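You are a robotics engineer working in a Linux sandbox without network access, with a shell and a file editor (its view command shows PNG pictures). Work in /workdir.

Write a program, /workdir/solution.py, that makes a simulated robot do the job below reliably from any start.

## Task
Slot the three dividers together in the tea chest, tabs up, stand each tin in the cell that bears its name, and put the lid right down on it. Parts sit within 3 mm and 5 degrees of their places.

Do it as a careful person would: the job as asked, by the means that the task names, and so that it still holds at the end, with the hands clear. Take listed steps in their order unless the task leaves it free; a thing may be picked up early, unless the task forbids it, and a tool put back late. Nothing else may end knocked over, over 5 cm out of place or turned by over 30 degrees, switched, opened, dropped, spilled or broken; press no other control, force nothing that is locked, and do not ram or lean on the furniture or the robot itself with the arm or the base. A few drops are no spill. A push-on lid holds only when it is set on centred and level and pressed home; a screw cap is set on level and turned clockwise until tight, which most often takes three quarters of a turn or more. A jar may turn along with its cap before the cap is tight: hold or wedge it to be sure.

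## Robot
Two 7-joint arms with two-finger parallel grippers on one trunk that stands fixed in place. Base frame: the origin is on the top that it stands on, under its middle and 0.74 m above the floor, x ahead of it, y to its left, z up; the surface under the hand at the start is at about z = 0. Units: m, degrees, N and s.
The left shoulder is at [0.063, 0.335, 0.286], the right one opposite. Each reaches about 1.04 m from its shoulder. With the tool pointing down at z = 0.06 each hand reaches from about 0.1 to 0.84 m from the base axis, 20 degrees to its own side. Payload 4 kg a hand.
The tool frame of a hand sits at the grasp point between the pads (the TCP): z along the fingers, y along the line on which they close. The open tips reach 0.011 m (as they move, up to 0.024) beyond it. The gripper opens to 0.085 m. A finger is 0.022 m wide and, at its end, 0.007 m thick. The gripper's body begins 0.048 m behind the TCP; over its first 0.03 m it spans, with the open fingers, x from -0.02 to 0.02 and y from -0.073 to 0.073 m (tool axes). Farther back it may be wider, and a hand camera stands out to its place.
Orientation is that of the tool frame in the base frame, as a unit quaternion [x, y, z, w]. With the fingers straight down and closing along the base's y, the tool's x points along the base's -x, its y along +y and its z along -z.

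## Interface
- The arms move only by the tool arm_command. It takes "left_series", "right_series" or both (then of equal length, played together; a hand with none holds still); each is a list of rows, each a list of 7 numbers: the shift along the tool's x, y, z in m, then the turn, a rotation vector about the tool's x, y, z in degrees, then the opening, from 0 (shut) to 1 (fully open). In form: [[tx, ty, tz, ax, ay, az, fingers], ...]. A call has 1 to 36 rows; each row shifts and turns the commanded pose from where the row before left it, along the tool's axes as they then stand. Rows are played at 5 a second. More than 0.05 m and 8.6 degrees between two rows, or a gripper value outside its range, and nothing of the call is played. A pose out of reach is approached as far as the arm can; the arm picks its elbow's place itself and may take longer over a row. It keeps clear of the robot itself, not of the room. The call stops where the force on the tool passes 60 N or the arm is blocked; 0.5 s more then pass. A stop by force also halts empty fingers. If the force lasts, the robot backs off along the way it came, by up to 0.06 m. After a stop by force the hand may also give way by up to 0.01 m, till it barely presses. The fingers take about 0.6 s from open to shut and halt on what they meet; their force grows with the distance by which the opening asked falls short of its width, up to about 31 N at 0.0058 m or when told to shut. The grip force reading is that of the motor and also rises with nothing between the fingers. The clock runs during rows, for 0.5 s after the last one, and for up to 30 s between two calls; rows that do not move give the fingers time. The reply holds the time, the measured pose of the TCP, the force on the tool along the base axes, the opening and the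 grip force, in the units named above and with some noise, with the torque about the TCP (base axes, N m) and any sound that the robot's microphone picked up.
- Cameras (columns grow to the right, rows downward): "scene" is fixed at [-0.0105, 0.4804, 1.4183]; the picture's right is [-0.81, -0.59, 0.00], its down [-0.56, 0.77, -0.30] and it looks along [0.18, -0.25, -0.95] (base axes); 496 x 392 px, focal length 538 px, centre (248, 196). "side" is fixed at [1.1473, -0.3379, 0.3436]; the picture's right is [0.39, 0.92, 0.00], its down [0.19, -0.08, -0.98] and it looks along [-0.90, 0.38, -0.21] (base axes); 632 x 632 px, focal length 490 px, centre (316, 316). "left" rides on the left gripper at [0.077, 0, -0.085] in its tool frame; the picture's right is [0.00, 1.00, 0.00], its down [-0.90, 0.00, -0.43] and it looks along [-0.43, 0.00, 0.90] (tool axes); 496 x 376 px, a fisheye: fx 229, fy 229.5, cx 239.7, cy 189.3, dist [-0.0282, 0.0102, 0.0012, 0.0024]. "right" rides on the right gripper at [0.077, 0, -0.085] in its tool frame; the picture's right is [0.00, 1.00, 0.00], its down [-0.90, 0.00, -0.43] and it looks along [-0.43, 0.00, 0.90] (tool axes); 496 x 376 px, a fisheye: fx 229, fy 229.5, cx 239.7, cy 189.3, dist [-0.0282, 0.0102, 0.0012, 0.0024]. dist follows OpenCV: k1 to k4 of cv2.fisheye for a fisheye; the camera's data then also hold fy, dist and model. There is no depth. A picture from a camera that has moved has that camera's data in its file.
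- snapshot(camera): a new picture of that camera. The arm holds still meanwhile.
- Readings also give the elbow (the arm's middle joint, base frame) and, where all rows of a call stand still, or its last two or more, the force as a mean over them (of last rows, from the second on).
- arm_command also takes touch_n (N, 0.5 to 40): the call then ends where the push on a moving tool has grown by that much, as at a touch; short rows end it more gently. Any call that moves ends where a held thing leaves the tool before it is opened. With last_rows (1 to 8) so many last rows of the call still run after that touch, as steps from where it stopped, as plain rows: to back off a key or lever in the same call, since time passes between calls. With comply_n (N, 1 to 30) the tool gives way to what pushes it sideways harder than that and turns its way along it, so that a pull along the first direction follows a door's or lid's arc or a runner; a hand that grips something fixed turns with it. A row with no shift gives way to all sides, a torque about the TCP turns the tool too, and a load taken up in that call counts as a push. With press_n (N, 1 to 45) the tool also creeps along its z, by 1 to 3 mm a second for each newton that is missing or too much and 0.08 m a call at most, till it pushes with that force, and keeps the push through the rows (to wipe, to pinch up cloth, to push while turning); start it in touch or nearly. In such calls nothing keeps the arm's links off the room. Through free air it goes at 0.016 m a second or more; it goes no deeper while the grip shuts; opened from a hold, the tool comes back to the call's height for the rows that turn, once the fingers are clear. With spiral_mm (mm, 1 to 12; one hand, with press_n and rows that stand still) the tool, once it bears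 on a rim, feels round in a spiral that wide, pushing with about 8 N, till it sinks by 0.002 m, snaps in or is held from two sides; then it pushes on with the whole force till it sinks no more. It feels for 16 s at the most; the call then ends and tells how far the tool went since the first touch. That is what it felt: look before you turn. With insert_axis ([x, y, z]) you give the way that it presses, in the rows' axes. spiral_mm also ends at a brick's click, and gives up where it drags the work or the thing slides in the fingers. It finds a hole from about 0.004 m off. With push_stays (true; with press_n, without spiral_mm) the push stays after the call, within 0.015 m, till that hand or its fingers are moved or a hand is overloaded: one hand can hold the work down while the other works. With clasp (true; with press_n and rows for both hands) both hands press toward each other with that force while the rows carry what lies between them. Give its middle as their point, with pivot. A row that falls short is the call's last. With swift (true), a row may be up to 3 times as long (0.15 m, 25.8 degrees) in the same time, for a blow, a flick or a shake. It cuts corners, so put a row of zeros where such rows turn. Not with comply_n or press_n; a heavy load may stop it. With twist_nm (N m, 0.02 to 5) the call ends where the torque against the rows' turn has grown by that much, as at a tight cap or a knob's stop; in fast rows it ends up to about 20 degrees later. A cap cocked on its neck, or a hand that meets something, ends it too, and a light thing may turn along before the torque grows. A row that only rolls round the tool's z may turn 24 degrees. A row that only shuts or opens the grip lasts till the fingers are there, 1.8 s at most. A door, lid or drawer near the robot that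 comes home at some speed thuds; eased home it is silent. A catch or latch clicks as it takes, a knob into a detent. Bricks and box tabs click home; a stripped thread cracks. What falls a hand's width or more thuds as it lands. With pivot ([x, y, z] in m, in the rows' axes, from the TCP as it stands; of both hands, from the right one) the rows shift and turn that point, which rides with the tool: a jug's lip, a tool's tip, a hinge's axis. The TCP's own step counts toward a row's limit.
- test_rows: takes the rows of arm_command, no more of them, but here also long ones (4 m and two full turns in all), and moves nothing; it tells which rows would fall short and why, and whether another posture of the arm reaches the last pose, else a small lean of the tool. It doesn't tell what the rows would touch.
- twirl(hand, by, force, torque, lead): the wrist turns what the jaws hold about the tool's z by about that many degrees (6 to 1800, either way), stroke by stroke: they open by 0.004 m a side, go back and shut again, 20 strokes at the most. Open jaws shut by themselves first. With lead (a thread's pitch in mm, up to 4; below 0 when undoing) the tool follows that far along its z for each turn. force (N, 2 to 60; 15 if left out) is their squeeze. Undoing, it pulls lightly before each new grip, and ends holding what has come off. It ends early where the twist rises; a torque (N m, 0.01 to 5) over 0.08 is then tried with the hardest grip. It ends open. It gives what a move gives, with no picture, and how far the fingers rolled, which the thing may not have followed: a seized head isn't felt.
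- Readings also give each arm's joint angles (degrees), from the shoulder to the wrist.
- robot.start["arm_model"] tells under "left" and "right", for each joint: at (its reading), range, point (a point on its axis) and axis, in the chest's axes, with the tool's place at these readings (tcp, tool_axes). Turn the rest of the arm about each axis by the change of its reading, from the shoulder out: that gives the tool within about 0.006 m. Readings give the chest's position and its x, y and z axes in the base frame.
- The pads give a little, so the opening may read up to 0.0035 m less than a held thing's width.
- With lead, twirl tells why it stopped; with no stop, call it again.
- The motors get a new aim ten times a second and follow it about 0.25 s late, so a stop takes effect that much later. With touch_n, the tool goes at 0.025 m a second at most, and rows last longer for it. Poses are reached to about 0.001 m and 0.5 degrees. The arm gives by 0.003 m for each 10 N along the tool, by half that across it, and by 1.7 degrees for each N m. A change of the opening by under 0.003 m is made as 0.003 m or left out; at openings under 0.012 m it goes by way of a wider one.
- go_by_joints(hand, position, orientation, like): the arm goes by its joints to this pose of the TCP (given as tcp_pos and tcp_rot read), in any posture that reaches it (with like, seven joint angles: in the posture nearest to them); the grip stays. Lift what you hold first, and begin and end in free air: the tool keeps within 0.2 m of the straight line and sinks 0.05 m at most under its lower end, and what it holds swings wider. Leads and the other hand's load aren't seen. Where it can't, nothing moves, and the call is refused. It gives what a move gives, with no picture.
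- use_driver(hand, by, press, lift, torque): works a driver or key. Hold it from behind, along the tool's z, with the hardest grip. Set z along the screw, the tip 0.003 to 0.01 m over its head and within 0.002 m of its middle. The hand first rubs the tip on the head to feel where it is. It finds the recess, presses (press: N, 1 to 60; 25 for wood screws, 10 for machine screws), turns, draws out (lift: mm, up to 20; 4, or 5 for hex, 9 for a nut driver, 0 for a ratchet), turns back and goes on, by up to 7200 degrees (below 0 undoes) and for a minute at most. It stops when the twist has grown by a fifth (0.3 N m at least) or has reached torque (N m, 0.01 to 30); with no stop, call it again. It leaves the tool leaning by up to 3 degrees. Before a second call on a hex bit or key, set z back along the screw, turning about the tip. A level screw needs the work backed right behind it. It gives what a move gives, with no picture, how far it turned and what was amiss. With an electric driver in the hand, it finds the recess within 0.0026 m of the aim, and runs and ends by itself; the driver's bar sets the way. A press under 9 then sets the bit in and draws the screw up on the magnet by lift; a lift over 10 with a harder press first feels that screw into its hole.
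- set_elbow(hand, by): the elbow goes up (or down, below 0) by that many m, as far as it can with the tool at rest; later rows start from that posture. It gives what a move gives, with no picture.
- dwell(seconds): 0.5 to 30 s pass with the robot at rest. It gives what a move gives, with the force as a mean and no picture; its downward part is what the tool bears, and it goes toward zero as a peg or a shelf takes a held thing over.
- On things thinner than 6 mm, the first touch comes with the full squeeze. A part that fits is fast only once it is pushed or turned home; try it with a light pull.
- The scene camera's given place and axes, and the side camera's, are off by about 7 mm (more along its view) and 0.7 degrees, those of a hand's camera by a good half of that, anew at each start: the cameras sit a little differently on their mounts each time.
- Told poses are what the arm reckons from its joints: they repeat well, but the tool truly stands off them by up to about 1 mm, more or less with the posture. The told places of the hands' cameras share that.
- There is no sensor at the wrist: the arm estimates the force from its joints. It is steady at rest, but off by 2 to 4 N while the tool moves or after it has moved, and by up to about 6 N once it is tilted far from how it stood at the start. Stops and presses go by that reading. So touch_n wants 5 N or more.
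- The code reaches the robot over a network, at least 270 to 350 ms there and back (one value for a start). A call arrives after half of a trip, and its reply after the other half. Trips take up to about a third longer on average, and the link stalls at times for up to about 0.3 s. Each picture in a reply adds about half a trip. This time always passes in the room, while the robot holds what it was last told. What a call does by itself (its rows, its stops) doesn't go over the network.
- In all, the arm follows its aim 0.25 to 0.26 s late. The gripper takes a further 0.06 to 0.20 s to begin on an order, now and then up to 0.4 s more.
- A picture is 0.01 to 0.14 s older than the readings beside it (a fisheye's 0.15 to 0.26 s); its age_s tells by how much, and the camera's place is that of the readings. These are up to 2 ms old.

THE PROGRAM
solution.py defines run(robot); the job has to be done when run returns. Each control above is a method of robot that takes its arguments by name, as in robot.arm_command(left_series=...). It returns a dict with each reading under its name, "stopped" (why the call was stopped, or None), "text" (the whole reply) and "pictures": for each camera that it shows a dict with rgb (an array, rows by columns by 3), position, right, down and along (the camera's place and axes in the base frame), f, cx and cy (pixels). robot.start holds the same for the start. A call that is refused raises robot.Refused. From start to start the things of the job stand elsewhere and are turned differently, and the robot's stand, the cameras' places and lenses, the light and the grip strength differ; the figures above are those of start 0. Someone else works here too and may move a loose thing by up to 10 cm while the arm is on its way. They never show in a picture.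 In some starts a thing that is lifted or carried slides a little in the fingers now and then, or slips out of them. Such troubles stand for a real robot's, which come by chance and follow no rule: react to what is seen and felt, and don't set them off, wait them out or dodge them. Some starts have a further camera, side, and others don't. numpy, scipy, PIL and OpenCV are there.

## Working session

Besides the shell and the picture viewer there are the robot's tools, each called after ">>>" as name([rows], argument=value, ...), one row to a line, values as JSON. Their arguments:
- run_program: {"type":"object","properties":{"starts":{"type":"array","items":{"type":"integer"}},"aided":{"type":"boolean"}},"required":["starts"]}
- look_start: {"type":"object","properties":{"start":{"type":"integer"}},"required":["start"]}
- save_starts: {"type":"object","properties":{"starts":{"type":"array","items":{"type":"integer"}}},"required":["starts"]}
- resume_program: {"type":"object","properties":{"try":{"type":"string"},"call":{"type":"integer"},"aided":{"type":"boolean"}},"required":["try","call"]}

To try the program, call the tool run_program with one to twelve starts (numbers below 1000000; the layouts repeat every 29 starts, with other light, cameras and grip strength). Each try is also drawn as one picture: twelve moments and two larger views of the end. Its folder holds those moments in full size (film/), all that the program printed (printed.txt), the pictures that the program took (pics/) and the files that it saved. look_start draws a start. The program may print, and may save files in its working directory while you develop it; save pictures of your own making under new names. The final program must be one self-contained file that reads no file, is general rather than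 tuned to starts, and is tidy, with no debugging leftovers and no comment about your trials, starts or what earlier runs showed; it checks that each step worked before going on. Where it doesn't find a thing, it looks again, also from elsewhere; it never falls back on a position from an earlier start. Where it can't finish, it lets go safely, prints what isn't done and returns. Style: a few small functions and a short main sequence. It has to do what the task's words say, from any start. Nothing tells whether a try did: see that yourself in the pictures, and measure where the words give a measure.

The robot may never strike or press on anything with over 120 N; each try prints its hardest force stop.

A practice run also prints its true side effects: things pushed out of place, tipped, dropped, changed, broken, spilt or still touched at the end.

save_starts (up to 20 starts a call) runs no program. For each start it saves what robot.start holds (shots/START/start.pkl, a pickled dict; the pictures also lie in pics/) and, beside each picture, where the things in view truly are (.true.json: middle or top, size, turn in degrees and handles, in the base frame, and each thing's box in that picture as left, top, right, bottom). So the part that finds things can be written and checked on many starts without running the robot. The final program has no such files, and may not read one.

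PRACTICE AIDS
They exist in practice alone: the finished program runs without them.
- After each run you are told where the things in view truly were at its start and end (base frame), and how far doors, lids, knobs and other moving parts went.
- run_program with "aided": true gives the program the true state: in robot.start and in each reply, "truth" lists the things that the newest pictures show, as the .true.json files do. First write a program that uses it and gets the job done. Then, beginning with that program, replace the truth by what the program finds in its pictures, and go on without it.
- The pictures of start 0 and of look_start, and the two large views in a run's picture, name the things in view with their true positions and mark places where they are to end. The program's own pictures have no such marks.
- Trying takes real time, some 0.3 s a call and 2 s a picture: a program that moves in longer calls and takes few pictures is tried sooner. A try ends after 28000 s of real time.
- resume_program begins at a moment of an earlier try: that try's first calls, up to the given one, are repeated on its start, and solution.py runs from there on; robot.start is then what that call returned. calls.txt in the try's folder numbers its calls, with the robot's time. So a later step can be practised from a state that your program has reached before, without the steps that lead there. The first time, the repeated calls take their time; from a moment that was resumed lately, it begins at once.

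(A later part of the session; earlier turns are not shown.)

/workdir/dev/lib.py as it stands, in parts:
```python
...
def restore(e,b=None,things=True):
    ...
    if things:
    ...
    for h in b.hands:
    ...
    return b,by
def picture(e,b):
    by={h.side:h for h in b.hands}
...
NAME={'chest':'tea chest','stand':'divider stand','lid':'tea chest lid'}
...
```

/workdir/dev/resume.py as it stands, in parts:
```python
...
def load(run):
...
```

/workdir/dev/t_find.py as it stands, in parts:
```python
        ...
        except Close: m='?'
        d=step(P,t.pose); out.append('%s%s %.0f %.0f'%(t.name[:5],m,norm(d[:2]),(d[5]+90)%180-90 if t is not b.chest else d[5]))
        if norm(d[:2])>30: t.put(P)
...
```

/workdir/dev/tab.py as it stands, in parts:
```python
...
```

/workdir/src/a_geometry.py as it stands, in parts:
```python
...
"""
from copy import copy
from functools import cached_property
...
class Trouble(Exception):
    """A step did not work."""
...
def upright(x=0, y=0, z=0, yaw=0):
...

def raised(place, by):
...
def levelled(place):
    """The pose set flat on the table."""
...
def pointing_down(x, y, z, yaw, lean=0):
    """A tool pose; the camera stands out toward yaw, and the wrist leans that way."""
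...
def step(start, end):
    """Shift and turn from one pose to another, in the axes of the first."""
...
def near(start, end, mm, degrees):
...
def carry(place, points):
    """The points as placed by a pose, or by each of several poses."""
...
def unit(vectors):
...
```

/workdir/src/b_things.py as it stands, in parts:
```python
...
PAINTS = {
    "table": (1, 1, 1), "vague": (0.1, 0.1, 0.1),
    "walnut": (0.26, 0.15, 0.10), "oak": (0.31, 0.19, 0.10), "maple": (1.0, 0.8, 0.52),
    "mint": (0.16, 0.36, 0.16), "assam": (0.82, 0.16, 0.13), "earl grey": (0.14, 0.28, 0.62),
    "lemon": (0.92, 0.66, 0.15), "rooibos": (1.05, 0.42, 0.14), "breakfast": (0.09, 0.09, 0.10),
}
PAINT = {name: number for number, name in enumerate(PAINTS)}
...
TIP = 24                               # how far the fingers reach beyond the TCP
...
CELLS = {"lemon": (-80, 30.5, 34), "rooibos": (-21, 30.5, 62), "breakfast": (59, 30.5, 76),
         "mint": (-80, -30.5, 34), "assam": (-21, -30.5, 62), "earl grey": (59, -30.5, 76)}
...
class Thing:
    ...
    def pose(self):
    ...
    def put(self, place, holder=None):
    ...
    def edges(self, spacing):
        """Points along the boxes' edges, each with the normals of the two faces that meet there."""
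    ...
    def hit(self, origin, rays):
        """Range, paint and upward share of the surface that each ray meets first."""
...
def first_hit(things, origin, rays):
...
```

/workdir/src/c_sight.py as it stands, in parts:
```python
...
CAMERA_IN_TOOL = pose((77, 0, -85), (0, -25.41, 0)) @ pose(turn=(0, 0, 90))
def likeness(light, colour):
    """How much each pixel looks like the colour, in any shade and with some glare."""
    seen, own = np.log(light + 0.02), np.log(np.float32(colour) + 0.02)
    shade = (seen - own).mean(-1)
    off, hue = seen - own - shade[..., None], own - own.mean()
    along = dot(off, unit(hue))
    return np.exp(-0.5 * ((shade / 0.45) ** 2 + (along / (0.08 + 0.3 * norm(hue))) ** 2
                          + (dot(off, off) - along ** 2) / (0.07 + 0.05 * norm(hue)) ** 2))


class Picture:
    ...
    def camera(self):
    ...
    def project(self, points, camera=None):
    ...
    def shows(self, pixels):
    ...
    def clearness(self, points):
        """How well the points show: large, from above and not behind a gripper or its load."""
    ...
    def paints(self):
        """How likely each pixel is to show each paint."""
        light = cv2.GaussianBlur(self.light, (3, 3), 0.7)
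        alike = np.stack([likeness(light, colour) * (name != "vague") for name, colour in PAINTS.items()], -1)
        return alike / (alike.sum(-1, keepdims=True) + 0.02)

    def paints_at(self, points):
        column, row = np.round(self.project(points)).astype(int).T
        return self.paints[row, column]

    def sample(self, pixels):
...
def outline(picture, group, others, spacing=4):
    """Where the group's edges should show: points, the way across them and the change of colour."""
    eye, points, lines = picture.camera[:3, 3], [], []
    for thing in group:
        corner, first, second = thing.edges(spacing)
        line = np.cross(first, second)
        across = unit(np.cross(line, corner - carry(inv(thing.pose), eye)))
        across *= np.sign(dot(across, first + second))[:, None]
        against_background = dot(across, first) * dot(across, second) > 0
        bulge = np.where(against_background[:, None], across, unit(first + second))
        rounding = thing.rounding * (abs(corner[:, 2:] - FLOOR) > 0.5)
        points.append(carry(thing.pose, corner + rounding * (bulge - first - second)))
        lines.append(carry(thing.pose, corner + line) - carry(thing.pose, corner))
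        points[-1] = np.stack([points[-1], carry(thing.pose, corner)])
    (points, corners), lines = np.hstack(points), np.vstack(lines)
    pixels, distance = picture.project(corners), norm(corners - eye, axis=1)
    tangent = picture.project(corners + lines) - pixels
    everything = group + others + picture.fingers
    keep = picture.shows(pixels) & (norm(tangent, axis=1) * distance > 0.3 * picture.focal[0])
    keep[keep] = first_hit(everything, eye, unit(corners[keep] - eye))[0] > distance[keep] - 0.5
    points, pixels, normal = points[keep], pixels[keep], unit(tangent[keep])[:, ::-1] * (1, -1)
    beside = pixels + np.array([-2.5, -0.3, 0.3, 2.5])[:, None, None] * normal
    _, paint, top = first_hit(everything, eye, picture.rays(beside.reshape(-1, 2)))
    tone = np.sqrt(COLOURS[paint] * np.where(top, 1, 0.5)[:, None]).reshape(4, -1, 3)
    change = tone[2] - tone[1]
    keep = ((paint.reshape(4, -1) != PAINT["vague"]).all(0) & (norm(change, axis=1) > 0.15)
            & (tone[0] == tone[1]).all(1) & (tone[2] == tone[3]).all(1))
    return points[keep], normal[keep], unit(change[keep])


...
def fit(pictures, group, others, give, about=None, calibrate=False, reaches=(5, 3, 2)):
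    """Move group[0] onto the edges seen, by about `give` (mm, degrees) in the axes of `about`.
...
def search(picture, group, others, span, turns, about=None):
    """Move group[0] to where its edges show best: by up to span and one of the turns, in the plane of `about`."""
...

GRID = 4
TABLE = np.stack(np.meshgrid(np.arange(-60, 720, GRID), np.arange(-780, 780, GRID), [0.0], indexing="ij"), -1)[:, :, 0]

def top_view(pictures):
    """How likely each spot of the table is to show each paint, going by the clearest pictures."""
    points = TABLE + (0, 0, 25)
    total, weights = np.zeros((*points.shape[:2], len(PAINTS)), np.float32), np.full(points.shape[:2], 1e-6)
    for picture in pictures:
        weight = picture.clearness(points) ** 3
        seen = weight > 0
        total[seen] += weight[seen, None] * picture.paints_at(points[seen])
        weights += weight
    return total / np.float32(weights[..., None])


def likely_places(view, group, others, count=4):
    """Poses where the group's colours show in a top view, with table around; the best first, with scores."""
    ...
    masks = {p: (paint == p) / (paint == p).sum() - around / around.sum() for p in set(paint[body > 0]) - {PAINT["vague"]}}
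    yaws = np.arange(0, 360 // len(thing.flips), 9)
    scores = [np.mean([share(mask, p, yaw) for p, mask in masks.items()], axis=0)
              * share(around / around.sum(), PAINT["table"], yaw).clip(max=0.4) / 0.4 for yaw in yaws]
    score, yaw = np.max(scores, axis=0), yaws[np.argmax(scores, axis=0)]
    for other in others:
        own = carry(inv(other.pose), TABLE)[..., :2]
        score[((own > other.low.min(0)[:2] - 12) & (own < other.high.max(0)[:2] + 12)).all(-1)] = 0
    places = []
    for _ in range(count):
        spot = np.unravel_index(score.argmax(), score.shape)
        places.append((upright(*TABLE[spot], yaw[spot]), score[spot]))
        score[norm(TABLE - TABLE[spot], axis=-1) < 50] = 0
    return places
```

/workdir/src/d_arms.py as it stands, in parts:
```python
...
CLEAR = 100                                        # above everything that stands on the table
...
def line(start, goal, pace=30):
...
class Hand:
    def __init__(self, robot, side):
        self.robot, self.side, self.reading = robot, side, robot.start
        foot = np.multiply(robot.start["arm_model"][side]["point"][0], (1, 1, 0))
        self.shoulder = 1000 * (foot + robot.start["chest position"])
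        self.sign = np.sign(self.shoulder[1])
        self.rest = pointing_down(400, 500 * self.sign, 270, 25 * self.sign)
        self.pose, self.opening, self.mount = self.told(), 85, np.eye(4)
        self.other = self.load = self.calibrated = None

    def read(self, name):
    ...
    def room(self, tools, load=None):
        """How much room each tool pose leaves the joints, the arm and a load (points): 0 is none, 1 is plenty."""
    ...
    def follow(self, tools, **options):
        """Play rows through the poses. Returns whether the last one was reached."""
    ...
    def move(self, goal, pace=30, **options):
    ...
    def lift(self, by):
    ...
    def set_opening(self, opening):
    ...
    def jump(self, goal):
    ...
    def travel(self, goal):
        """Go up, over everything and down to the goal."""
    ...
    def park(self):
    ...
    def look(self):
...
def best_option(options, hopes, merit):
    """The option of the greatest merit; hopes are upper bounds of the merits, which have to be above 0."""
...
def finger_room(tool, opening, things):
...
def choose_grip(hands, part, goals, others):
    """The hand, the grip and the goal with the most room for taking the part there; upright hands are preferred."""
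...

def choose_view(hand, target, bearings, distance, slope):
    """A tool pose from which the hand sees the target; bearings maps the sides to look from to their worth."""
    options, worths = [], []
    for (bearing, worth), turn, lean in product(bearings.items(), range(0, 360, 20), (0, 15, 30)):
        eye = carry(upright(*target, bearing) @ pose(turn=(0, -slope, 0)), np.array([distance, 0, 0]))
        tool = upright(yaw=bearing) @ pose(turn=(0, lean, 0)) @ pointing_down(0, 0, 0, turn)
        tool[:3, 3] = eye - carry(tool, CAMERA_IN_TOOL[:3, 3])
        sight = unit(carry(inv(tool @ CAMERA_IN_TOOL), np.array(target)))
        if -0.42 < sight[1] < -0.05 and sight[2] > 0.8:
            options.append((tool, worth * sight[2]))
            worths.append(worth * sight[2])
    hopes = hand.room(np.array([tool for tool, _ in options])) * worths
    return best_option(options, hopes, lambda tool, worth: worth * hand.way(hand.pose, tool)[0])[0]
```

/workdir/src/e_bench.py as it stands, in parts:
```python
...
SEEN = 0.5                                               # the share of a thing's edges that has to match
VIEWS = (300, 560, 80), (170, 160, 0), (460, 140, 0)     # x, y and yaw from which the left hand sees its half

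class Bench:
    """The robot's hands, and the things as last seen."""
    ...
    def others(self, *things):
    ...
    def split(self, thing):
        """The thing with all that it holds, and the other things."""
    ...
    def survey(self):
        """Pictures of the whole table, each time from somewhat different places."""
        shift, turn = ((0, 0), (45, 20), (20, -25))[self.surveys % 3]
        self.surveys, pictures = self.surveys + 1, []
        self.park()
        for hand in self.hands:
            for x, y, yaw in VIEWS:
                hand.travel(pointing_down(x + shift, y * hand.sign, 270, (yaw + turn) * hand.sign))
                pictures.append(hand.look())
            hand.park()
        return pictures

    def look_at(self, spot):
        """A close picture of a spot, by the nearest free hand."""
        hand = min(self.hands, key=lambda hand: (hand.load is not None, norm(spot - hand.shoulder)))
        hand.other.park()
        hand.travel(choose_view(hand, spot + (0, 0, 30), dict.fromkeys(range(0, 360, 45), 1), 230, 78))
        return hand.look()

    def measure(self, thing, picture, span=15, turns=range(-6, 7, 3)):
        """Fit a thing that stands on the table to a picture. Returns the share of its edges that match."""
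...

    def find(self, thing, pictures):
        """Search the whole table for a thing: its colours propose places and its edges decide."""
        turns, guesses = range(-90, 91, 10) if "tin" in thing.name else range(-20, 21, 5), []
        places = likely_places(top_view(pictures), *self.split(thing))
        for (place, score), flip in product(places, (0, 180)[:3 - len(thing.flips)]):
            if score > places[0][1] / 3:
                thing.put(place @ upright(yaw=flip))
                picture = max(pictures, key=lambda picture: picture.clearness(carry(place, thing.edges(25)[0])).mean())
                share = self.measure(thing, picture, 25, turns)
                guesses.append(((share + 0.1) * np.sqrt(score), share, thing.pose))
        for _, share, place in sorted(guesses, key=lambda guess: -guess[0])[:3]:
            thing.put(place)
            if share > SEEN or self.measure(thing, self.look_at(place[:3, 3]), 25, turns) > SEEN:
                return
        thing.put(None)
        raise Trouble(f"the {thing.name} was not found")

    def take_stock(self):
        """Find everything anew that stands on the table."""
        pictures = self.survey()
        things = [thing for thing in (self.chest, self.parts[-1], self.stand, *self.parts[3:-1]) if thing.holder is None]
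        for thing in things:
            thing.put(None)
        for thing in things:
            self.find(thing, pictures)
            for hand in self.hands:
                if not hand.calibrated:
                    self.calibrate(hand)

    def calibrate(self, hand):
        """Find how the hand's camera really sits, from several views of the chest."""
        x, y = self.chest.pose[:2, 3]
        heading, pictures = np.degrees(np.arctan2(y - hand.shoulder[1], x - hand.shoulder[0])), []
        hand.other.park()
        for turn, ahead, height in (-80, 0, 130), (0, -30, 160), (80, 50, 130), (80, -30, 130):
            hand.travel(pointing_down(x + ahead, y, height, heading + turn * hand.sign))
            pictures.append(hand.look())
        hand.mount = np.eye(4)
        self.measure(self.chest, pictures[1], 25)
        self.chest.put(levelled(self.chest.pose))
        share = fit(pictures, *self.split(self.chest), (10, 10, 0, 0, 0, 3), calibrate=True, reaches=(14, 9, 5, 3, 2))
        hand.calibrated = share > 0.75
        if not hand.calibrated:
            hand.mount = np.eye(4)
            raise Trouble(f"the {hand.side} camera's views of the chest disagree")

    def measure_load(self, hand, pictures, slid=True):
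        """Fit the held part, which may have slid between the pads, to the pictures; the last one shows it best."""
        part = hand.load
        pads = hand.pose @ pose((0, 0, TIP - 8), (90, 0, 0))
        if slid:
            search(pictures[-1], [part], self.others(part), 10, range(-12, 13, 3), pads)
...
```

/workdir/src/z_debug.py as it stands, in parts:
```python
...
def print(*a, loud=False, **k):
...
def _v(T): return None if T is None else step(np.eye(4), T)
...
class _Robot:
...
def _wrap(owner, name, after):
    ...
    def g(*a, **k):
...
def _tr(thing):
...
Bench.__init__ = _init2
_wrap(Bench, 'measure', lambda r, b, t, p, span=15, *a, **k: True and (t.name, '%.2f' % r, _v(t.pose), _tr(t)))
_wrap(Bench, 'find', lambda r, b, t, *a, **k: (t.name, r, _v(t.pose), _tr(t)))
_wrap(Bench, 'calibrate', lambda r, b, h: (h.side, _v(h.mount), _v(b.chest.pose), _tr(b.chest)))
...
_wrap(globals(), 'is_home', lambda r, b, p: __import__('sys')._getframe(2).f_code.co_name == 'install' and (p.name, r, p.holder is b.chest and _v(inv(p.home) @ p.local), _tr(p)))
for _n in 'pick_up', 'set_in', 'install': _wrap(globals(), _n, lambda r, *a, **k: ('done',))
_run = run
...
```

View /workdir/pics/m.png

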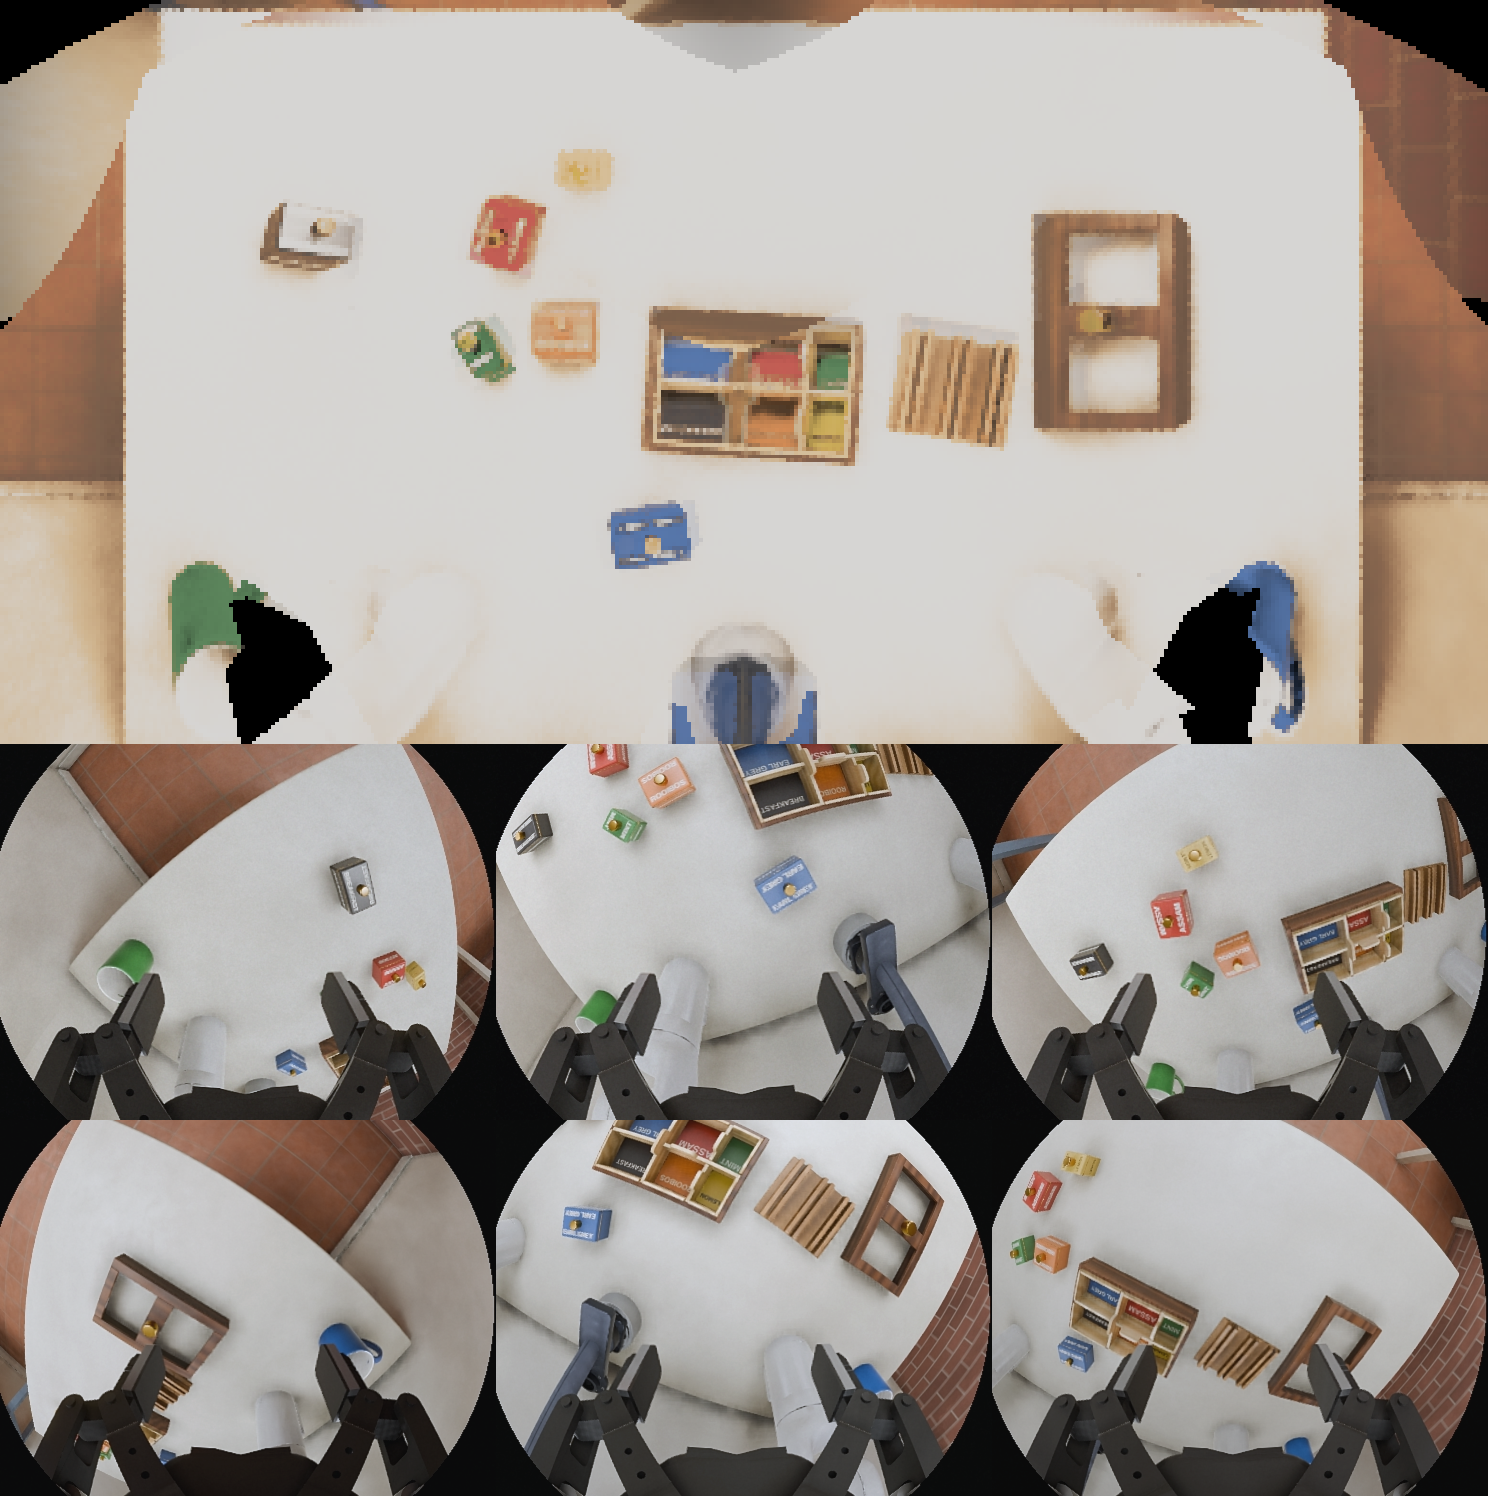

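```bash
cd /workdir; python - <<'E'
s=open('src/c_sight.py').read()
s=s.replace('''"""How much each pixel looks like the colour, in any shade and with some glare."""''','''"""How much each pixel looks like the colour, in any shade."""''')
s=s.replace('''        """How likely each pixel is to show each paint."""
        light = cv2.GaussianBlur(self.light, (3, 3), 0.7)
        alike = np.stack([likeness(light, colour) * (name != "vague") for name, colour in PAINTS.items()], -1)
        return alike / (alike.sum(-1, keepdims=True) + 0.02)

    def paints_at(self, points):
        column, row = np.round(self.project(points)).astype(int).T
        return self.paints[row, column]
''','''        """How likely every other pixel is to show each paint; the tins may glare."""
        light = cv2.GaussianBlur(self.light, (3, 3), 0.7)[::2, ::2]
        alike = np.stack([likeness(light, colour) * (name != "vague") for name, colour in PAINTS.items()], -1)
        for name in CELLS:
            alike[..., PAINT[name]] += 0.4 * likeness(light, np.add(PAINTS[name], 0.22))
        return alike / (alike.sum(-1, keepdims=True) + 0.02)

    def paints_at(self, points):
        column, row = np.round(self.project(points) / 2).astype(int).T
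        return self.paints[row, column]

    @cached_property
    def detail(self):
        """The picture's fine contrast, which does not depend on the lighting."""
        grey = np.log(self.light.mean(2) + 0.02)
        return np.tanh((cv2.GaussianBlur(grey, None, 1) - cv2.GaussianBlur(grey, None, 2.5)) / 0.08)
''')
s=s.replace("picture.clearness(points) ** 3","picture.clearness(points) ** 2")
s=s.replace('''    places = []
''','''    score[norm(TABLE, axis=-1) < 95] = 0
    places = []
''')
s=s.replace('''GRID = 4
''','''def pattern_of(picture, thing):
    """The points of the thing, in its own axes, with the most contrast in the picture, and that contrast."""
    pixels = np.stack(np.meshgrid(*(np.arange(0, size, 2) for size in picture.light.shape[1::-1])), -1)
    eye, rays = picture.camera[:3, 3], picture.rays(pixels.reshape(-1, 2))
    reach = thing.hit(eye, rays)[0]
    seen = (reach < first_hit(picture.fingers, eye, rays)[0]).reshape(pixels.shape[:2]) & picture.shows(pixels)
    inner = np.flatnonzero(cv2.erode(np.uint8(seen), np.ones((5, 5))))
    contrast = picture.detail[::2, ::2].ravel()
    best = inner[np.argsort(-abs(contrast[inner]))[:500]]
    return carry(inv(thing.pose), eye + reach[best, None] * rays[best]), contrast[best]


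def track(picture, thing, pattern, pads):
    """Move a held thing between the pads to where its pattern shows. Returns how well it matches, up to 1."""
    points, contrast = carry(inv(pads) @ thing.pose, pattern[0]), unit(pattern[1])

    def slid(moves):
        poses = np.tile(np.eye(4), (len(moves), 1, 1))
        poses[:, :3, :3], poses[:, :3, 3] = Rotation.from_rotvec(moves[:, 3:], degrees=True).as_matrix(), moves[:, :3]
        return pads @ poses

    moves = np.array(list(product(range(-6, 7), range(-10, 11), [0], [0], [0], np.arange(-15, 16, 1.5))))
    for size in 1, 0.7, 0.5, 0.3, 0.2:
        pixels = np.float32(picture.project(carry(slid(moves), points)))
        match = unit(cv2.remap(picture.detail, pixels, None, cv2.INTER_LINEAR)) @ contrast
        best = moves[np.argmax(match - 0.004 * norm(moves, axis=1))]
        moves = best + size * np.array(list(product(*[(-1, 0, 1)] * 2, [0], [0], *[(-1, 0, 1)] * 2)))
    thing.put(slid(best[None])[0] @ inv(pads) @ thing.pose, thing.holder)
    return match.max()


GRID = 4
''')
open('src/c_sight.py','w').write(s)
s=open('src/b_things.py').read()
s=s.replace('"oak": (0.31, 0.19, 0.10)','"oak": (0.44, 0.27, 0.14)')
open('src/b_things.py','w').write(s)
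E
cat > dev/t_track.py <<'E'
exec(open('/workdir/dev/lib.py').read())
for run in sorted(sum([glob.glob('/workdir/runs/%s*'%a) for a in sys.argv[1:]],[])):
    L=load(run.split('/')[-1]); print(run[-12:]); last=None; k=0
    for n,e in L.items():
        for s,(P,m,w,ld,rd) in e['hands'].items():
            if ld and e['cam']==s:
                b,by=restore(e); pic=picture(e,b); part=by[ld]; h=by[s]
                t=[t for t in e['truth'] if t['name']==NAME.get(ld,ld)]
                v=carry(inv(pic.tool),1e3*np.array(t[0]['centre'])) if t else None
                if ld!=last: last=ld; local=part.local.copy(); pat=pattern_of(pic,part); v0=v; k=0; print('  ',ld,len(pat[0]),abs(pat[1]).mean()); continue
                k+=1
                if k>5 and (k%4 or k>36): continue
                part.local=local.copy(); t0=time.time(); m=track(pic,part,pat,h.pose@pose((0,0,TIP-8),(90,0,0)))
                c=np.array([0,0,part.high.max(0)[2]/2])
                print('     #%d %.2f'%(n,m),step(local,part.local)[3:],carry(part.local,c)-carry(local,c),'true',None if v is None else v-v0,'%.1fs'%(time.time()-t0))
E
python dev/t_track.py 010
```

```text
s/010_start0
   twin tab divider 201 0.45712373
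     #47 0.97 [-0.  0. -0.] [ 0.  0. -0.] true [-0.59 -0.07  0.38] 0.3s
     #51 0.92 [-0.   0.3  0. ] [-0.35 -0.    0.45] true [-0.52 -0.31  0.22] 0.2s
   long divider 169 0.5179213
     #70 0.97 [ 0. -0. -0.] [ 0.  0. -0.] true [-0.38  0.67 -0.41] 0.2s
     #74 0.94 [ 0.  0. -0.] [ 0.   0.  -0.3] true [ 0.03 -0.19  0.03] 0.2s
   middle tab divider 64 0.63668835
     #94 0.96 [ 0.   0.3 -0.3] [-0.65 -0.11  0.11] true [-0.84  0.92  0.44] 0.1s
     #98 0.94 [-0.  -9.6 -0.5] [-5.91 -0.19 -1.73] true [-0.39  0.12  0.4 ] 0.1s
   lemon tin 500 0.70756704
     #115 0.92 [0. 0. 0.] [ 0.  0. -0.] true [ 0.34 -0.    0.08] 0.6s
     #118 0.77 [-0.  -3.3 -0.2] [-2.56  0.    6.96] true [-0.46 -0.27  0.18] 0.5s
     #121 0.72 [-0.   0.5 -0.5] [-0.22 -0.   -0.  ] true [-0.09 -2.08 -0.47] 0.4s
     #123 0.54 [-0.  -2.3 -0.4] [-4.    0.    8.98] true [-0.76 -1.82 -0.09] 0.5s
     #125 0.55 [ 0.  -0.  -0.7] [-3. -0.  6.] true [-0.65 -1.16 -0.54] 0.5s
     #139 0.50 [ 0.  1. -1.] [-2.44 -0.    4.  ] true [-0.9  -0.9   0.43] 0.5s
/010_start14
   twin tab divider 41 0.7273228
     #73 0.95 [-0.  -0.  -0.5] [-0.3  -0.24  0.3 ] true [ 0.05 -0.32  0.43] 0.0s
     #77 0.80 [0.  1.3 0.2] [-1.5   0.1   1.16] true [ 0.55 -0.48 -0.03] 0.0s
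   long divider 105 0.5266443
     #96 0.98 [-0.  0. -0.] [ 0. -0.  0.] true [ 0.77 -0.16 -0.52] 0.1s
     #100 0.93 [ 0.  -0.   0.2] [ 0.    0.06 -0.  ] true [-0.38 -0.49 -0.15] 0.1s
   middle tab divider 25 0.67943573
     #119 0.97 [-0.  -0.1  0.3] [-0.02  0.11 -0.24] true [-0.03  0.41  0.28] 0.0s
     #123 0.94 [ 0.   0.5 -0. ] [-4.92  0.   -2.32] true [ 0.35 -0.    0.17] 0.0s
   lemon tin 500 0.5479664
     #140 0.97 [ 0. -0. -0.] [0. 0. 0.] true [-0.82  0.54 -0.68] 0.6s
     #143 0.71 [ 0.   7.5 -1.7] [1.26 0.05 3.79] true [-1.33 -0.34 -0.01] 0.5s
     #145 0.81 [ 0.   6.8 -0.8] [1.46 0.02 3.02] true [ 0.02 -0.11 -0.19] 0.6s
     #147 0.78 [0. 3. 1.] [ 0.31 -0.01  1.97] true [ 0.07  0.19 -0.66] 0.4s
s/010_start3
   twin tab divider 255 0.44580784
     #47 0.79 [-0.   0.3  0. ] [-0.05  0.    0.15] true [ 0.34  0.42 -0.09] 0.2s
     #51 0.79 [0.  0.9 0.3] [-0.35 -0.15  0.64] true [ 0.32  0.52 -0.32] 0.2s
     #55 0.68 [-0.   0.2  0. ] [-0.03  0.    0.6 ] true [ 0.81  0.44 -0.09] 0.2s
     #59 0.69 [-0.  -2.   0.3] [ 0.6  -0.15 -1.08] true [ 0.92  0.3  -0.3 ] 0.2s
     #63 0.69 [-0.  -2.7 -0. ] [-0.61 -0.    2.37] true [ 0.81  0.84 -0.75] 0.2s
     #75 0.70 [-0.  -2.7  0. ] [ 1.39 -0.   -1.63] true [ 0.7   0.67 -0.43] 0.3s
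     #94 0.31 [-0.   1.7 -0.7] [-1.68  0.34  3.73] true [1.32 0.53 2.56] 0.3s
     #113 0.54 [-0.   1.3  0. ] [-0.21  0.    2.43] true [1.08 1.59 3.84] 0.4s
     #129 0.51 [ 0.   1.5 -0. ] [-0.25  0.    2.13] true [1.61 2.28 3.86] 0.3s
     #145 0.56 [ -0.  -14.8  -1. ] [ -3.13   0.5  -11.15] true [-55.41   1.98   5.98] 0.3s
     #162 0.45 [ 0. -5. -1.] [-5.63  0.49 -5.87] true [-57.48   1.04   4.62] 0.4s
     #183 0.55 [  0.  -13.7  -0.7] [ -0.97   0.35 -12.89] true [-53.67   1.38  10.43] 0.3s
     #199 0.53 [-0.   6.6  0.3] [-5.72 -0.14 13.36] true [-52.13   2.53  13.4 ] 0.3s
s/010_start5
   twin tab divider 218 0.4066935
     #47 0.97 [-0.  0. -0.] [-0.  0. -0.] true [ 0.05 -0.24 -0.43] 0.3s
     #51 0.92 [ 0.  -0.  -0.3] [-1.    0.15  1.8 ] true [ 0.15 -0.92  0.47] 0.3s
   long divider 169 0.4819126
     #70 0.98 [-0.  0.  0.] [0. 0. 0.] true [-0.08  0.44 -0.28] 0.2s
     #74 0.97 [-0.  0.  0.] [0. 0. 0.] true [ 0.47  0.89 -0.25] 0.2s
     #78 0.93 [0.  0.8 0. ] [0.13 0.   0.54] true [ 0.13  0.2  -0.1 ] 0.2s
   middle tab divider 65 0.44602048
     #98 0.92 [0.  0.5 0. ] [ 0.08 -0.    0.18] true [ 0.42  0.75 -0.74] 0.1s
     #102 0.78 [ -0.  -11.3  -0.7] [-4.35 -0.27 -5.29] true [0.33 0.28 0.12] 0.1s
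   lemon tin 500 0.68218714
     #119 0.98 [ 0. -0. -0.] [-0. -0. -0.] true [-0.79 -0.39  0.05] 0.7s
     #122 0.89 [-0.  -0.8 -0. ] [-0.05 -0.   -0.3 ] true [-0.98 -0.37 -0.13] 0.6s
     #125 0.82 [0. 0. 0.] [-1.  0.  2.] true [-0.83  0.12 -0.44] 0.6s
     #128 0.72 [-0.  -1.  -0.4] [-0.44 -0.   -0.  ] true [-2.06 -1.95  0.28] 0.7s
     #130 0.61 [ 0. -0. -0.] [-1. -0.  2.] true [-2.16 -0.65 -0.76] 0.6s
```

```bash
cd /workdir; sed -n '/^#8[5-9] /,/^#11[6]/p' runs/010_start0/log.txt | cut -c1-150 | grep -v 'measure chest' | head -50
```

```text
#85 t265 L arm 12 [ 264.9 -194.9   60.2] F [-0.9, -0.5, 0.6] w20.8 q [ 62  50 -12  79  12  53 -75] {'touch_n': 8} 
#86 t267 L arm 2 [ 264.9 -195.    60.5] F [-0.9, -0.4, 0.7] w4.8 q [ 62  50 -12  79  12  53 -75]  
#87 t269 L arm 7 [ 265.2 -195.1  106. ] F [0.5, 0.8, -2.5] w4.8 q [ 62  46 -12  77  11  58 -74]  
    pick_up done (0.7s)
#88 t274 L arm 21 [290.   74.8 133.4] F [-1.6, 0.9, 0.3] w4.8 q [ 35  21 -15 119   6  42 -49]  
#89 t279 R arm 18 [213.1 -75.5 201.1] F [1.0, -0.2, -2.6] w85.2 q [ 11   0 -19 139 -47  39   5]  
#90 snap left
#91 snap right
    measure_load middle tab divider 0.83 in hand [ 0.69 -0.1  -0.92  0.02 -3.9   0.01] true [269.  77.] z75 yaw 176.0 tilt 2 (0.2s)
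    misfit [ 2.9  12.47 21.45] [-2.73  0.03 16.96  0.09  4.15 -0.04] (0.0s)
#92 t284 L arm 5 [290.6  74.8 127.5] F [0.3, 2.0, 1.0] w4.8 q [ 30  24 -18 116   4  45 -46]  
#93 t286 L arm 7 [290.5  74.5 114.9] F [-2.7, 1.8, 0.4] w4.8 q [ 31  26 -17 117   4  43 -46] {'touch_n': 6} 
#94 snap left
#95 snap right
    measure_load middle tab divider 0.87 in hand [ 0.46 -0.08 -0.84 -0.15 -3.62  0.14] true [267.  76.] z57 yaw 176.0 tilt 3 (0.2s)
    misfit [ 0.38 -0.23  0.57] [ 0.24  0.37  0.17 -0.04 -0.37  0.  ] (0.0s)
#96 t295 L arm 26 [290.2  75.1  68.8] F [-0.1, 2.5, 0.5] w4.8 q [ 35  30 -14 122   8  32 -50] {'touch_n': 6} 
#97 t297 L arm 8 [290.1  75.2  66.1] F [-0.5, 1.3, 4.4] w4.8 q [ 35  31 -14 122   8  31 -50] {'touch_n': 6} 
#98 snap left
#99 snap right
    measure_load middle tab divider 0.93 in hand [ 0.71 -0.34 -0.43 -0.25 -3.63  0.16] true [268.  77.] z10 yaw 176.0 tilt 0 (0.1s)
    misfit [0.25 0.69 0.81] [-0.19 -0.17  0.75 -0.25 -0.04  0.08] (0.0s)
    set_in done (5.1s)
#100 t301 L arm 2 [290.1  75.1  64.6] F [-0.4, 0.1, 0.0] w14.0 q [ 35  31 -14 122   8  31 -50]  
#101 t304 L arm 8 [289.9  74.8 119.5] F [0.0, 0.4, -2.8] w14.0 q [ 33  24 -16 119   6  41 -48]  
#102 snap left
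    is_home middle tab divider True [-0.19 -0.17  0.75 -0.25 -0.04  0.08] true [268.  77.] z10 yaw 176.0 tilt 0 (0.0s)
    install done (6.7s)
#103 t310 L arm 19 [398.7 500.8 271. ] F [-1.6, 1.2, -1.2] w85.2 q [-22  12   7 100  -2  68   4]  
#104 t314 R arm 18 [ 399.5 -498.9  270.8] F [-0.1, 0.0, -2.8] w85.2 q [-18  12  11 100  -3  68   5]  
    choose_grip lemon tin left [394.26 -10.9   71.65  15.1    0.02  -0.01  -0.  ] -> [386.16 -63.6   82.44 -30.43   0.05   0.2    0.  ] (0.3s)
#105 t318 L arm 14 [446.1 256.  127.8] F [-1.8, 0.0, -0.1] w32.4 q [  7  25  -4 112   3  43 -18]  
#106 snap left
    measure lemon tin 0.71 [448.7  255.74   0.13   0.    -0.03   4.19] true [447. 256.] z0 yaw -176.0 tilt 0 (0.1s)
#107 t321 L arm 4 [447.8 255.4 107.6] F [1.0, 0.5, 0.0] w32.4 q [  7  28  -5 113   3  40 -18]  
#108 t324 L arm 12 [448.  256.1  72.1] F [-1.0, 1.7, -0.3] w32.4 q [  6  32  -6 114   5  34 -19] {'touch_n': 8} 
#109 t326 L arm 2 [448.  256.   73.2] F [0.6, 0.3, 1.3] w16.0 q [  6  32  -6 114   5  34 -19]  
#110 t328 L arm 7 [448.5 255.5 117.7] F [-0.7, 0.4, -0.3] w16.0 q [  6  27  -6 112   4  42 -18]  
    pick_up done (0.6s)
#111 t334 L arm 26 [230.  -15.6 169.9] F [-0.3, -0.1, -0.6] w16.0 q [ 37  24 -36 109  18  52  13]  
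#112 snap left
    measure_load lemon tin 0.62 in hand [ 0.6   0.74 -7.04  1.16  1.51  0.83] true [230. -15.] z91 yaw 86.0 tilt 2 (0.1s)
    misfit [ 3.8  13.28 15.38] [-3.47 -1.5  14.33 -1.32  1.59  0.72] (0.0s)
#113 t337 L arm 4 [229.7 -16.7 168.8] F [0.1, 0.2, 0.6] w16.0 q [ 37  23 -36 111  18  49  12]  
#114 t340 L arm 7 [229.9 -17.3 155.4] F [0.6, -1.7, 1.3] w16.0 q [ 38  25 -35 112  20  47  11] {'touch_n': 6} 
#115 snap left
    measure_load lemon tin 0.70 in hand [ 11.04   0.27 -11.87   1.34 -12.99   0.51] true [231. -18.] z76 yaw 85.0 tilt 4 (0.1s)
    misfit [11.48 -9.62 -0.93] [ 10.76  -0.21  -5.28  -0.37 -14.33  -0.39] (0.0s)
#116 t343 L arm 9 [228.5 -27.  160.7] F [-0.9, 1.3, -2.4] w16.0 q [ 49  32 -31  98  23  67   5]  
```

```bash
cd /workdir; python - <<'E'
s=open('src/c_sight.py').read()
a=s.index('def pattern_of('); b=s.index('GRID = 4')
s=s[:a]+'''def sameness(before, now, part):
    """How much a held part looks as it did before in its hand's picture: near 1 unless it has slid."""
    pixels = np.stack(np.meshgrid(*(np.arange(0, size, 2) for size in now.light.shape[1::-1])), -1)
    eye, rays = now.camera[:3, 3], now.rays(pixels.reshape(-1, 2))
    seen = (part.hit(eye, rays)[0] < first_hit(now.fingers, eye, rays)[0]).reshape(pixels.shape[:2]) & now.shows(pixels)
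    inner = cv2.erode(np.uint8(seen), np.ones((3, 3))) > 0
    return unit(before.detail[::2, ::2][inner]) @ unit(now.detail[::2, ::2][inner])


'''+s[b:]
s=s.replace("np.where(top, 1, 0.5)[:, None]","np.where(paint >= PAINT[\"mint\"], 0.75, np.where(top, 1, 0.5))[:, None]")
open('src/c_sight.py','w').write(s)

s=open('src/d_arms.py').read()
a=s.index('def choose_view(')
s=s[:a]+'''def eye_at(target, bearing, slope, distance):
    return carry(upright(*target, bearing) @ pose(turn=(0, -slope, 0)), np.array([distance, 0, 0]))


def choose_view(hand, target, views, distance):
    """A tool pose from which the hand sees the target; views maps (bearing, slope) to their worth."""
    options = []
    for ((bearing, slope), worth), turn, lean in product(views.items(), range(0, 360, 20), (0, 15, 30)):
        tool = upright(yaw=bearing) @ pose(turn=(0, lean, 0)) @ pointing_down(0, 0, 0, turn)
        tool[:3, 3] = eye_at(target, bearing, slope, distance) - carry(tool, CAMERA_IN_TOOL[:3, 3])
        sight = unit(carry(inv(tool @ CAMERA_IN_TOOL), target))
        if -0.42 < sight[1] < -0.05 and sight[2] > 0.8 and tool[2, 3] > CLEAR + TIP:
            options.append((tool, worth * sight[2]))
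    tools, worths = map(np.array, zip(*options))
    return best_option(options, hand.room(tools) * worths, lambda tool, worth: worth * hand.way(hand.pose, tool)[0])[0]


'''
s=s.replace("self.other = self.load = self.calibrated = None","self.other = self.load = self.load_picture = self.calibrated = None")
open('src/d_arms.py','w').write(s)

s=open('src/e_bench.py').read()
s=s.replace("(300, 560, 80), (170","(250, 560, 80), (170").replace("((0, 0), (45, 20), (20, -25))","((0, 0), (45, -25), (-20, 20))")
s=s.replace("dict.fromkeys(range(0, 360, 45), 1), 230, 78)","dict.fromkeys(product(range(0, 360, 45), [78]), 1), 230)")
a=s.index('    def find(self'); b=s.index('    def calibrate(')
s=s[:a]+'''    def find(self, thing, pictures):
        """Search the whole table for a thing: its colours propose places and its edges decide."""
        squarish = thing.high.max() < 70
        turns, guesses = range(-90, 91, 10) if squarish else range(-20, 21, 5), []
        places = likely_places(top_view(pictures), *self.split(thing))
        for (place, score), flip in product(places, (0, 180)[:3 - len(thing.flips)]):
            if score > places[0][1] / 2:
                thing.put(place @ upright(yaw=flip))
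                picture = max(pictures, key=lambda picture: picture.clearness(carry(place, thing.edges(25)[0])).mean())
                share = self.measure(thing, picture, 25, turns)
                guesses.append(((share + 0.1) * score, share, thing.pose))
        for _, share, place in sorted(guesses, key=lambda guess: -guess[0])[:3]:
            thing.put(place)
            with suppress(Trouble):
                if share > SEEN or self.measure(thing, self.look_at(place[:3, 3]), 25, turns) > SEEN:
                    return
        thing.put(None)

    def take_stock(self):
        """Find everything anew that stands on the table."""
        pictures = self.survey()
        things = [thing for thing in (self.chest, self.parts[-1], self.stand, *self.parts[3:-1]) if thing.holder is None]
        for thing in things:
            thing.put(None)
        for thing in things:
            if thing is not self.stand or any(part.holder is thing for part in self.parts):
                self.find(thing, pictures)
            if self.chest.pose is None:
                raise Trouble("the chest was not found")
            for hand in self.hands:
                if not hand.calibrated:
                    self.calibrate(hand)

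'''+s[b:]
a=s.index('    def measure_load(')
s=s[:a]+'''    def measure_load(self, hand, pictures):
        """Fit the held part, which may have slid between the pads, to the pictures; the last one shows it best."""
        part, fits = hand.load, []
        first, pads = part.pose, hand.pose @ pose((0, 0, TIP - 8), (90, 0, 0))
        for span, turns in (0, [0]), (5, range(-6, 7, 2)), (15, range(-24, 25, 3)):
            part.put(first, hand)
            search(pictures[-1], [part], self.others(part), span, turns, pads)
            share = fit(pictures, [part], self.others(part), (3, 3, 0.5, 0.5, 1, 3), pads)
            fits.append((share - span / 150, part.pose))
        share, place = max(fits, key=lambda entry: entry[0])
        part.put(place, hand)
        return share


'''
open('src/e_bench.py','w').write(s)
s=open('src/a_geometry.py').read()
s=s.replace("from copy","from contextlib import suppress\nfrom copy")
open('src/a_geometry.py','w').write(s)
E
cat > src/f_job.py <<'E'
# ---------------------------------------------------------------- the job

def goals_of(part, holder, home):
    return [holder.pose @ home @ upright(yaw=flip) for flip in part.flips]


def misfit(part, goal):
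    """How far the part's underside is from where the goal has it: sideways, and the least and most in height."""
    corners = np.array(list(product(*zip(part.low.min(0)[:2], part.high.max(0)[:2]), [0])))
    off = carry(inv(goal) @ part.pose, corners) - corners
    return abs(off[:, :2]).max(), off[:, 2].min(), off[:, 2].max()


def is_home(bench, part):
    if part.holder is not bench.chest or part.pose is None:
        return False
    return any(sideways < 4.5 and highest < 2.5
               for sideways, _, highest in (misfit(part, goal) for goal in goals_of(part, bench.chest, part.home)))


def pick_up(bench, part):
    """Measure the part from close by, grip it and lift it."""
    if part.pose is None:
        raise Trouble(f"the {part.name} was not found")
    base = part.holder or part
    bench.park()
    hand, grip, _ = choose_grip(bench.hands, part, goals_of(part, bench.chest, part.home), bench.others(part))
    planned, hand.opening = part.pose, part.width + 16
    hand.travel(raised(part.pose @ grip, 55))
    picture = hand.look()
    if bench.measure(base, picture, 20, range(-12, 13, 3)) < SEEN or not near(planned, part.pose, 25, 15):
        raise Trouble(f"the {base.name} is not where it was")
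    if base is not part:
        fit([picture], [part], bench.others(part), (3, 0.5, 0, 0, 0, 0.5))
    hand.move(raised(part.pose @ grip, 35))
    if not hand.move(part.pose @ grip, pace=4, touch_n=8):
        raise Trouble(f"something is in the way of the {part.name}")
    hand.set_opening(0)
    if abs(hand.width - part.width) > 3.5:
        raise Trouble(f"the grip missed the {part.name}")
    hand.load_picture = hand.look()
    fit([hand.load_picture], [part], bench.others(part), (0.5, 0.5, 0, 0, 0, 1.5))
    hand.load = part
    part.put(part.pose, hand)
    if not hand.lift(45):
        raise Trouble(f"the {part.name} did not come up")


def watch(bench, hand):
    """Bring the other hand's camera to where it sees the held part from the side, before bare table if it can."""
    points = carry(hand.load.pose, hand.load.edges(8)[0])
    target, views = points.mean(0) - (0, 0, 30), {}
    across = np.degrees(np.arctan2(hand.pose[1, 1], hand.pose[0, 1]))
    for side, off, slope in product((0, 180), range(-48, 49, 16), (35, 45)):
        eye = eye_at(target, across + side + off, slope, 270)
        bare = np.isinf(first_hit(bench.others(hand.load), eye, unit(points - eye))[0]).mean()
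        views[across + side + off, slope] = np.cos(np.radians(off)) * (0.3 + 0.7 * bare)
    hand.other.travel(choose_view(hand.other, target, views, 270))


def look_before(bench, hand, doubt):
    """Measure the chest under the held part; the other hand helps with the lid, and where the part may have slid."""
    part, chest, own = hand.load, bench.chest, hand.look()
    if part.kind != "lid" and bench.measure(chest, own) < SEEN:
        raise Trouble("the chest is not where it was")
    if part.kind != "lid" and not doubt and sameness(hand.load_picture, own, part) > 0.6:
        return
    if near(hand.other.pose, hand.other.rest, 8, 3):
        watch(bench, hand)
    side, place = hand.other.look(), chest.pose
    if bench.measure(chest, side) < SEEN:
        raise Trouble("the chest is not where it was")
    if part.kind == "lid":
        bench.measure_load(hand, [own])
        share = fit([side], [part], bench.others(part), (2, 2, 1, 0.3, 0.3, 1))
    else:
        side.told = place @ inv(chest.pose) @ side.told
        chest.put(place)
        share = bench.measure_load(hand, [own, side])
    if share < 0.4:
        raise Trouble(f"the {part.name} is not seen in the hand")
    hand.load_picture = own


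def set_in(bench, hand):
    """Line the held part up over its home and lower it till it is felt to stand; where it is caught, try again."""
    part, caught = hand.load, False
    goal = max(goals_of(part, bench.chest, part.home), key=lambda goal: min(
        hand.room((goal @ inv(part.local))[None])[0], finger_room(goal @ inv(part.local), part.width + 8, bench.others(part))))
    home = inv(bench.chest.pose) @ goal
    above = raised(part.entry[0], 15)

    def tool(place):
        return bench.chest.pose @ home @ place @ inv(part.local)

    hand.travel(tool(above))
    for _ in range(7):
        look_before(bench, hand, caught)
        if not near(hand.pose, tool(above), 7, 3):
            hand.move(tool(above), pace=5, touch_n=8)
            continue
        way = [hand.pose, *map(tool, part.entry), tool(upright(z=3))]
        rows = [row for start, end in zip(way, way[1:]) for row in line(start, end, 3.5)]
        free = hand.follow(rows + line(way[-1], tool(upright(z=-4)), 1), touch_n=6)
        _, lowest, highest = misfit(part, bench.chest.pose @ home)
        if not free and highest < 2:
            return
        caught = True
        hand.lift(above[2, 3] - lowest)
    raise Trouble(f"the {part.name} does not go in")


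def let_go(hand, holder):
    part, hand.load = hand.load, None
    part.put(part.pose, holder)
    hand.set_opening(part.width + 9)
    hand.lift(55)


def install(bench, part):
    if part.holder not in bench.hands:
        pick_up(bench, part)
    hand = part.holder
    set_in(bench, hand)
    seated = inv(bench.chest.pose) @ part.pose
    if part.kind == "lid":
        hand.follow([hand.pose] * 10, press_n=14)
    let_go(hand, bench.chest)
    part.local = upright(z=part.home[2, 3]) @ levelled(seated)
    picture = hand.look()
    if part.kind != "lid":
        bench.measure(bench.chest, picture)
    share = fit([picture], [part], bench.others(part), (1, 1, 0.5, 0.3, 0.3, 1))
    if share < 0.0 or not is_home(bench, part):
        raise Trouble(f"the {part.name} is not in its place")


def run(robot):
    bench, troubles = Bench(robot), 0
    for hand in bench.hands:
        hand.jump(hand.rest)
    while troubles < 4:
        try:
            bench.take_stock()
            for part in bench.parts:
                if not is_home(bench, part):
                    install(bench, part)
            break
        except Trouble as trouble:
            print(trouble)
            troubles += 1
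    bench.park()
    print("not done:", [part.name for part in bench.parts if not is_home(bench, part)])
E
python - <<'E'
s=open('/workdir/src/z_debug.py').read()
s=s.replace("for _n in 'pick_up'","""_wrap(globals(), 'sameness', lambda r, *a: ('%.2f' % r,))
_wrap(globals(), 'fit', lambda r, p, g, *a, **k: __import__('sys')._getframe(2).f_code.co_name not in ('measure', 'measure_load') and (g[0].name, '%.2f' % r, _v(g[0].pose), _tr(g[0])))
for _n in 'pick_up'""")
s=s.replace("span=15, *a, **k: True","span=15, *a, **k: span != 25")
s=s.replace("_wrap(Bench, 'find', lambda r, b, t, *a, **k: (t.name, r,","_wrap(Bench, 'find', lambda r, b, t, *a, **k: (t.name,")
open('/workdir/src/z_debug.py','w').write(s)
E
dev/build.sh; python - <<'E'
s=open('/workdir/dev/t_find.py').read()
s=s.replace("d=step(P,t.pose);","d=step(P,t.pose) if t.pose is not None else np.ones(6)*999;")
open('/workdir/dev/t_find.py','w').write(s)
E
python dev/t_find.py 009 4 & python dev/t_find.py 010 6; wait
```

```text
1100 solution.py
29 chest 5 -0 | lid 7 1 | stand 6 0 | lemon 4 1 | rooib 3 2 | break 5 0 | mint  4 1 | assam 6 2 | earl  6 -1 22s
t0 chest 5 -0 | lid 6 0 | stand 7 -0 | lemon 247 -21 | rooib 5 -0 | break 4 -0 | mint  6 -1 | assam 5 1 | earl  5 -1 23s
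14 chest 61 -1 | lid 5 0 | stand 4 -0 | lemon 342 75 | rooib 4 0 | break 1 -1 | mint  5 -2 | assam 3 -1 | earl  1 0 17s
31 chest 5 0 | lid 5 -0 | stand 3 0 | lemon 2 1 | rooib 2 1 | break 1 1 | mint  2 1 | assam 2 0 | earl  3 -1 23s
t3 chest 5 0 | lid 8 -0 | stand 8 -0 | lemon 6 -7 | rooib 5 -0 | break 4 -0 | mint  4 1 | assam 5 0 | earl  4 -0 19s
32 chest 1 0 | lid 6 -0 | stand 8 -0 | lemon 2 -1 | rooib 1 -0 | break 1 -0 | mint  2 -0 | assam 1 1 | earl  1 -0 21s
t5 chest 2 0 | lid 2 0 | stand 3 0 | lemon 136 -40 | rooib 4 1 | break 6 -0 | mint  6 0 | assam 4 1 | earl  6 0 18s
37 chest 9 0 | lid 8 1 | stand 9 0 | lemon 4 -1 | rooib 7 -1 | break 5 -0 | mint  6 -1 | assam 5 -0 | earl  7 0 20s
38 chest 3 0 | lid 5 -0 | stand 5 -0 | lemon 7 -0 | rooib 4 1 | break 8 1 | mint  6 1 | assam 7 1 | earl  5 1 18s
40 chest 5 0 | lid 7 -0 | stand 8 0 | lemon 7 -2 | rooib 14 -1 | break 7 1 | mint  8 2 | assam 9 -2 | earl  8 1 20s
41 chest 3 1 | lid 3 1 | stand 3 0 | lemon 6 1 | rooib 9 3 | break 2 1 | mint  6 -1 | assam 3 0 | earl  11 0 21s
43 chest 6 -1 | lid 5 -1 | stand 6 -0 | lemon 3 -0 | rooib 3 1 | break 4 0 | mint  3 -1 | assam 4 -0 | earl  2 0 22s
45 chest 5 -0 | lid 4 0 | stand 5 1 | lemon 3 -1 | rooib 4 0 | break 5 -0 | mint  6 -1 | assam 4 -0 | earl  6 0 27s
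50 chest 4 1 | lid 4 1 | stand 4 0 | lemon 2 1 | rooib 2 -0 | break 3 0 | mint  3 -0 | assam 3 -0 | earl  3 -1 23s
55 chest 1 -0 | lid 1 0 | stand 3 0 | lemon 8 -1 | rooib 3 0 | break 7 -1 | mint  6 -1 | assam 6 -0 | earl  1 -0 22s
56 chest 3 0 | lid 5 -0 | stand 5 -0 | lemon 4 0 | rooib 4 0 | break 3 -0 | mint  2 -0 | assam 4 1 | earl  3 -0 21s
```

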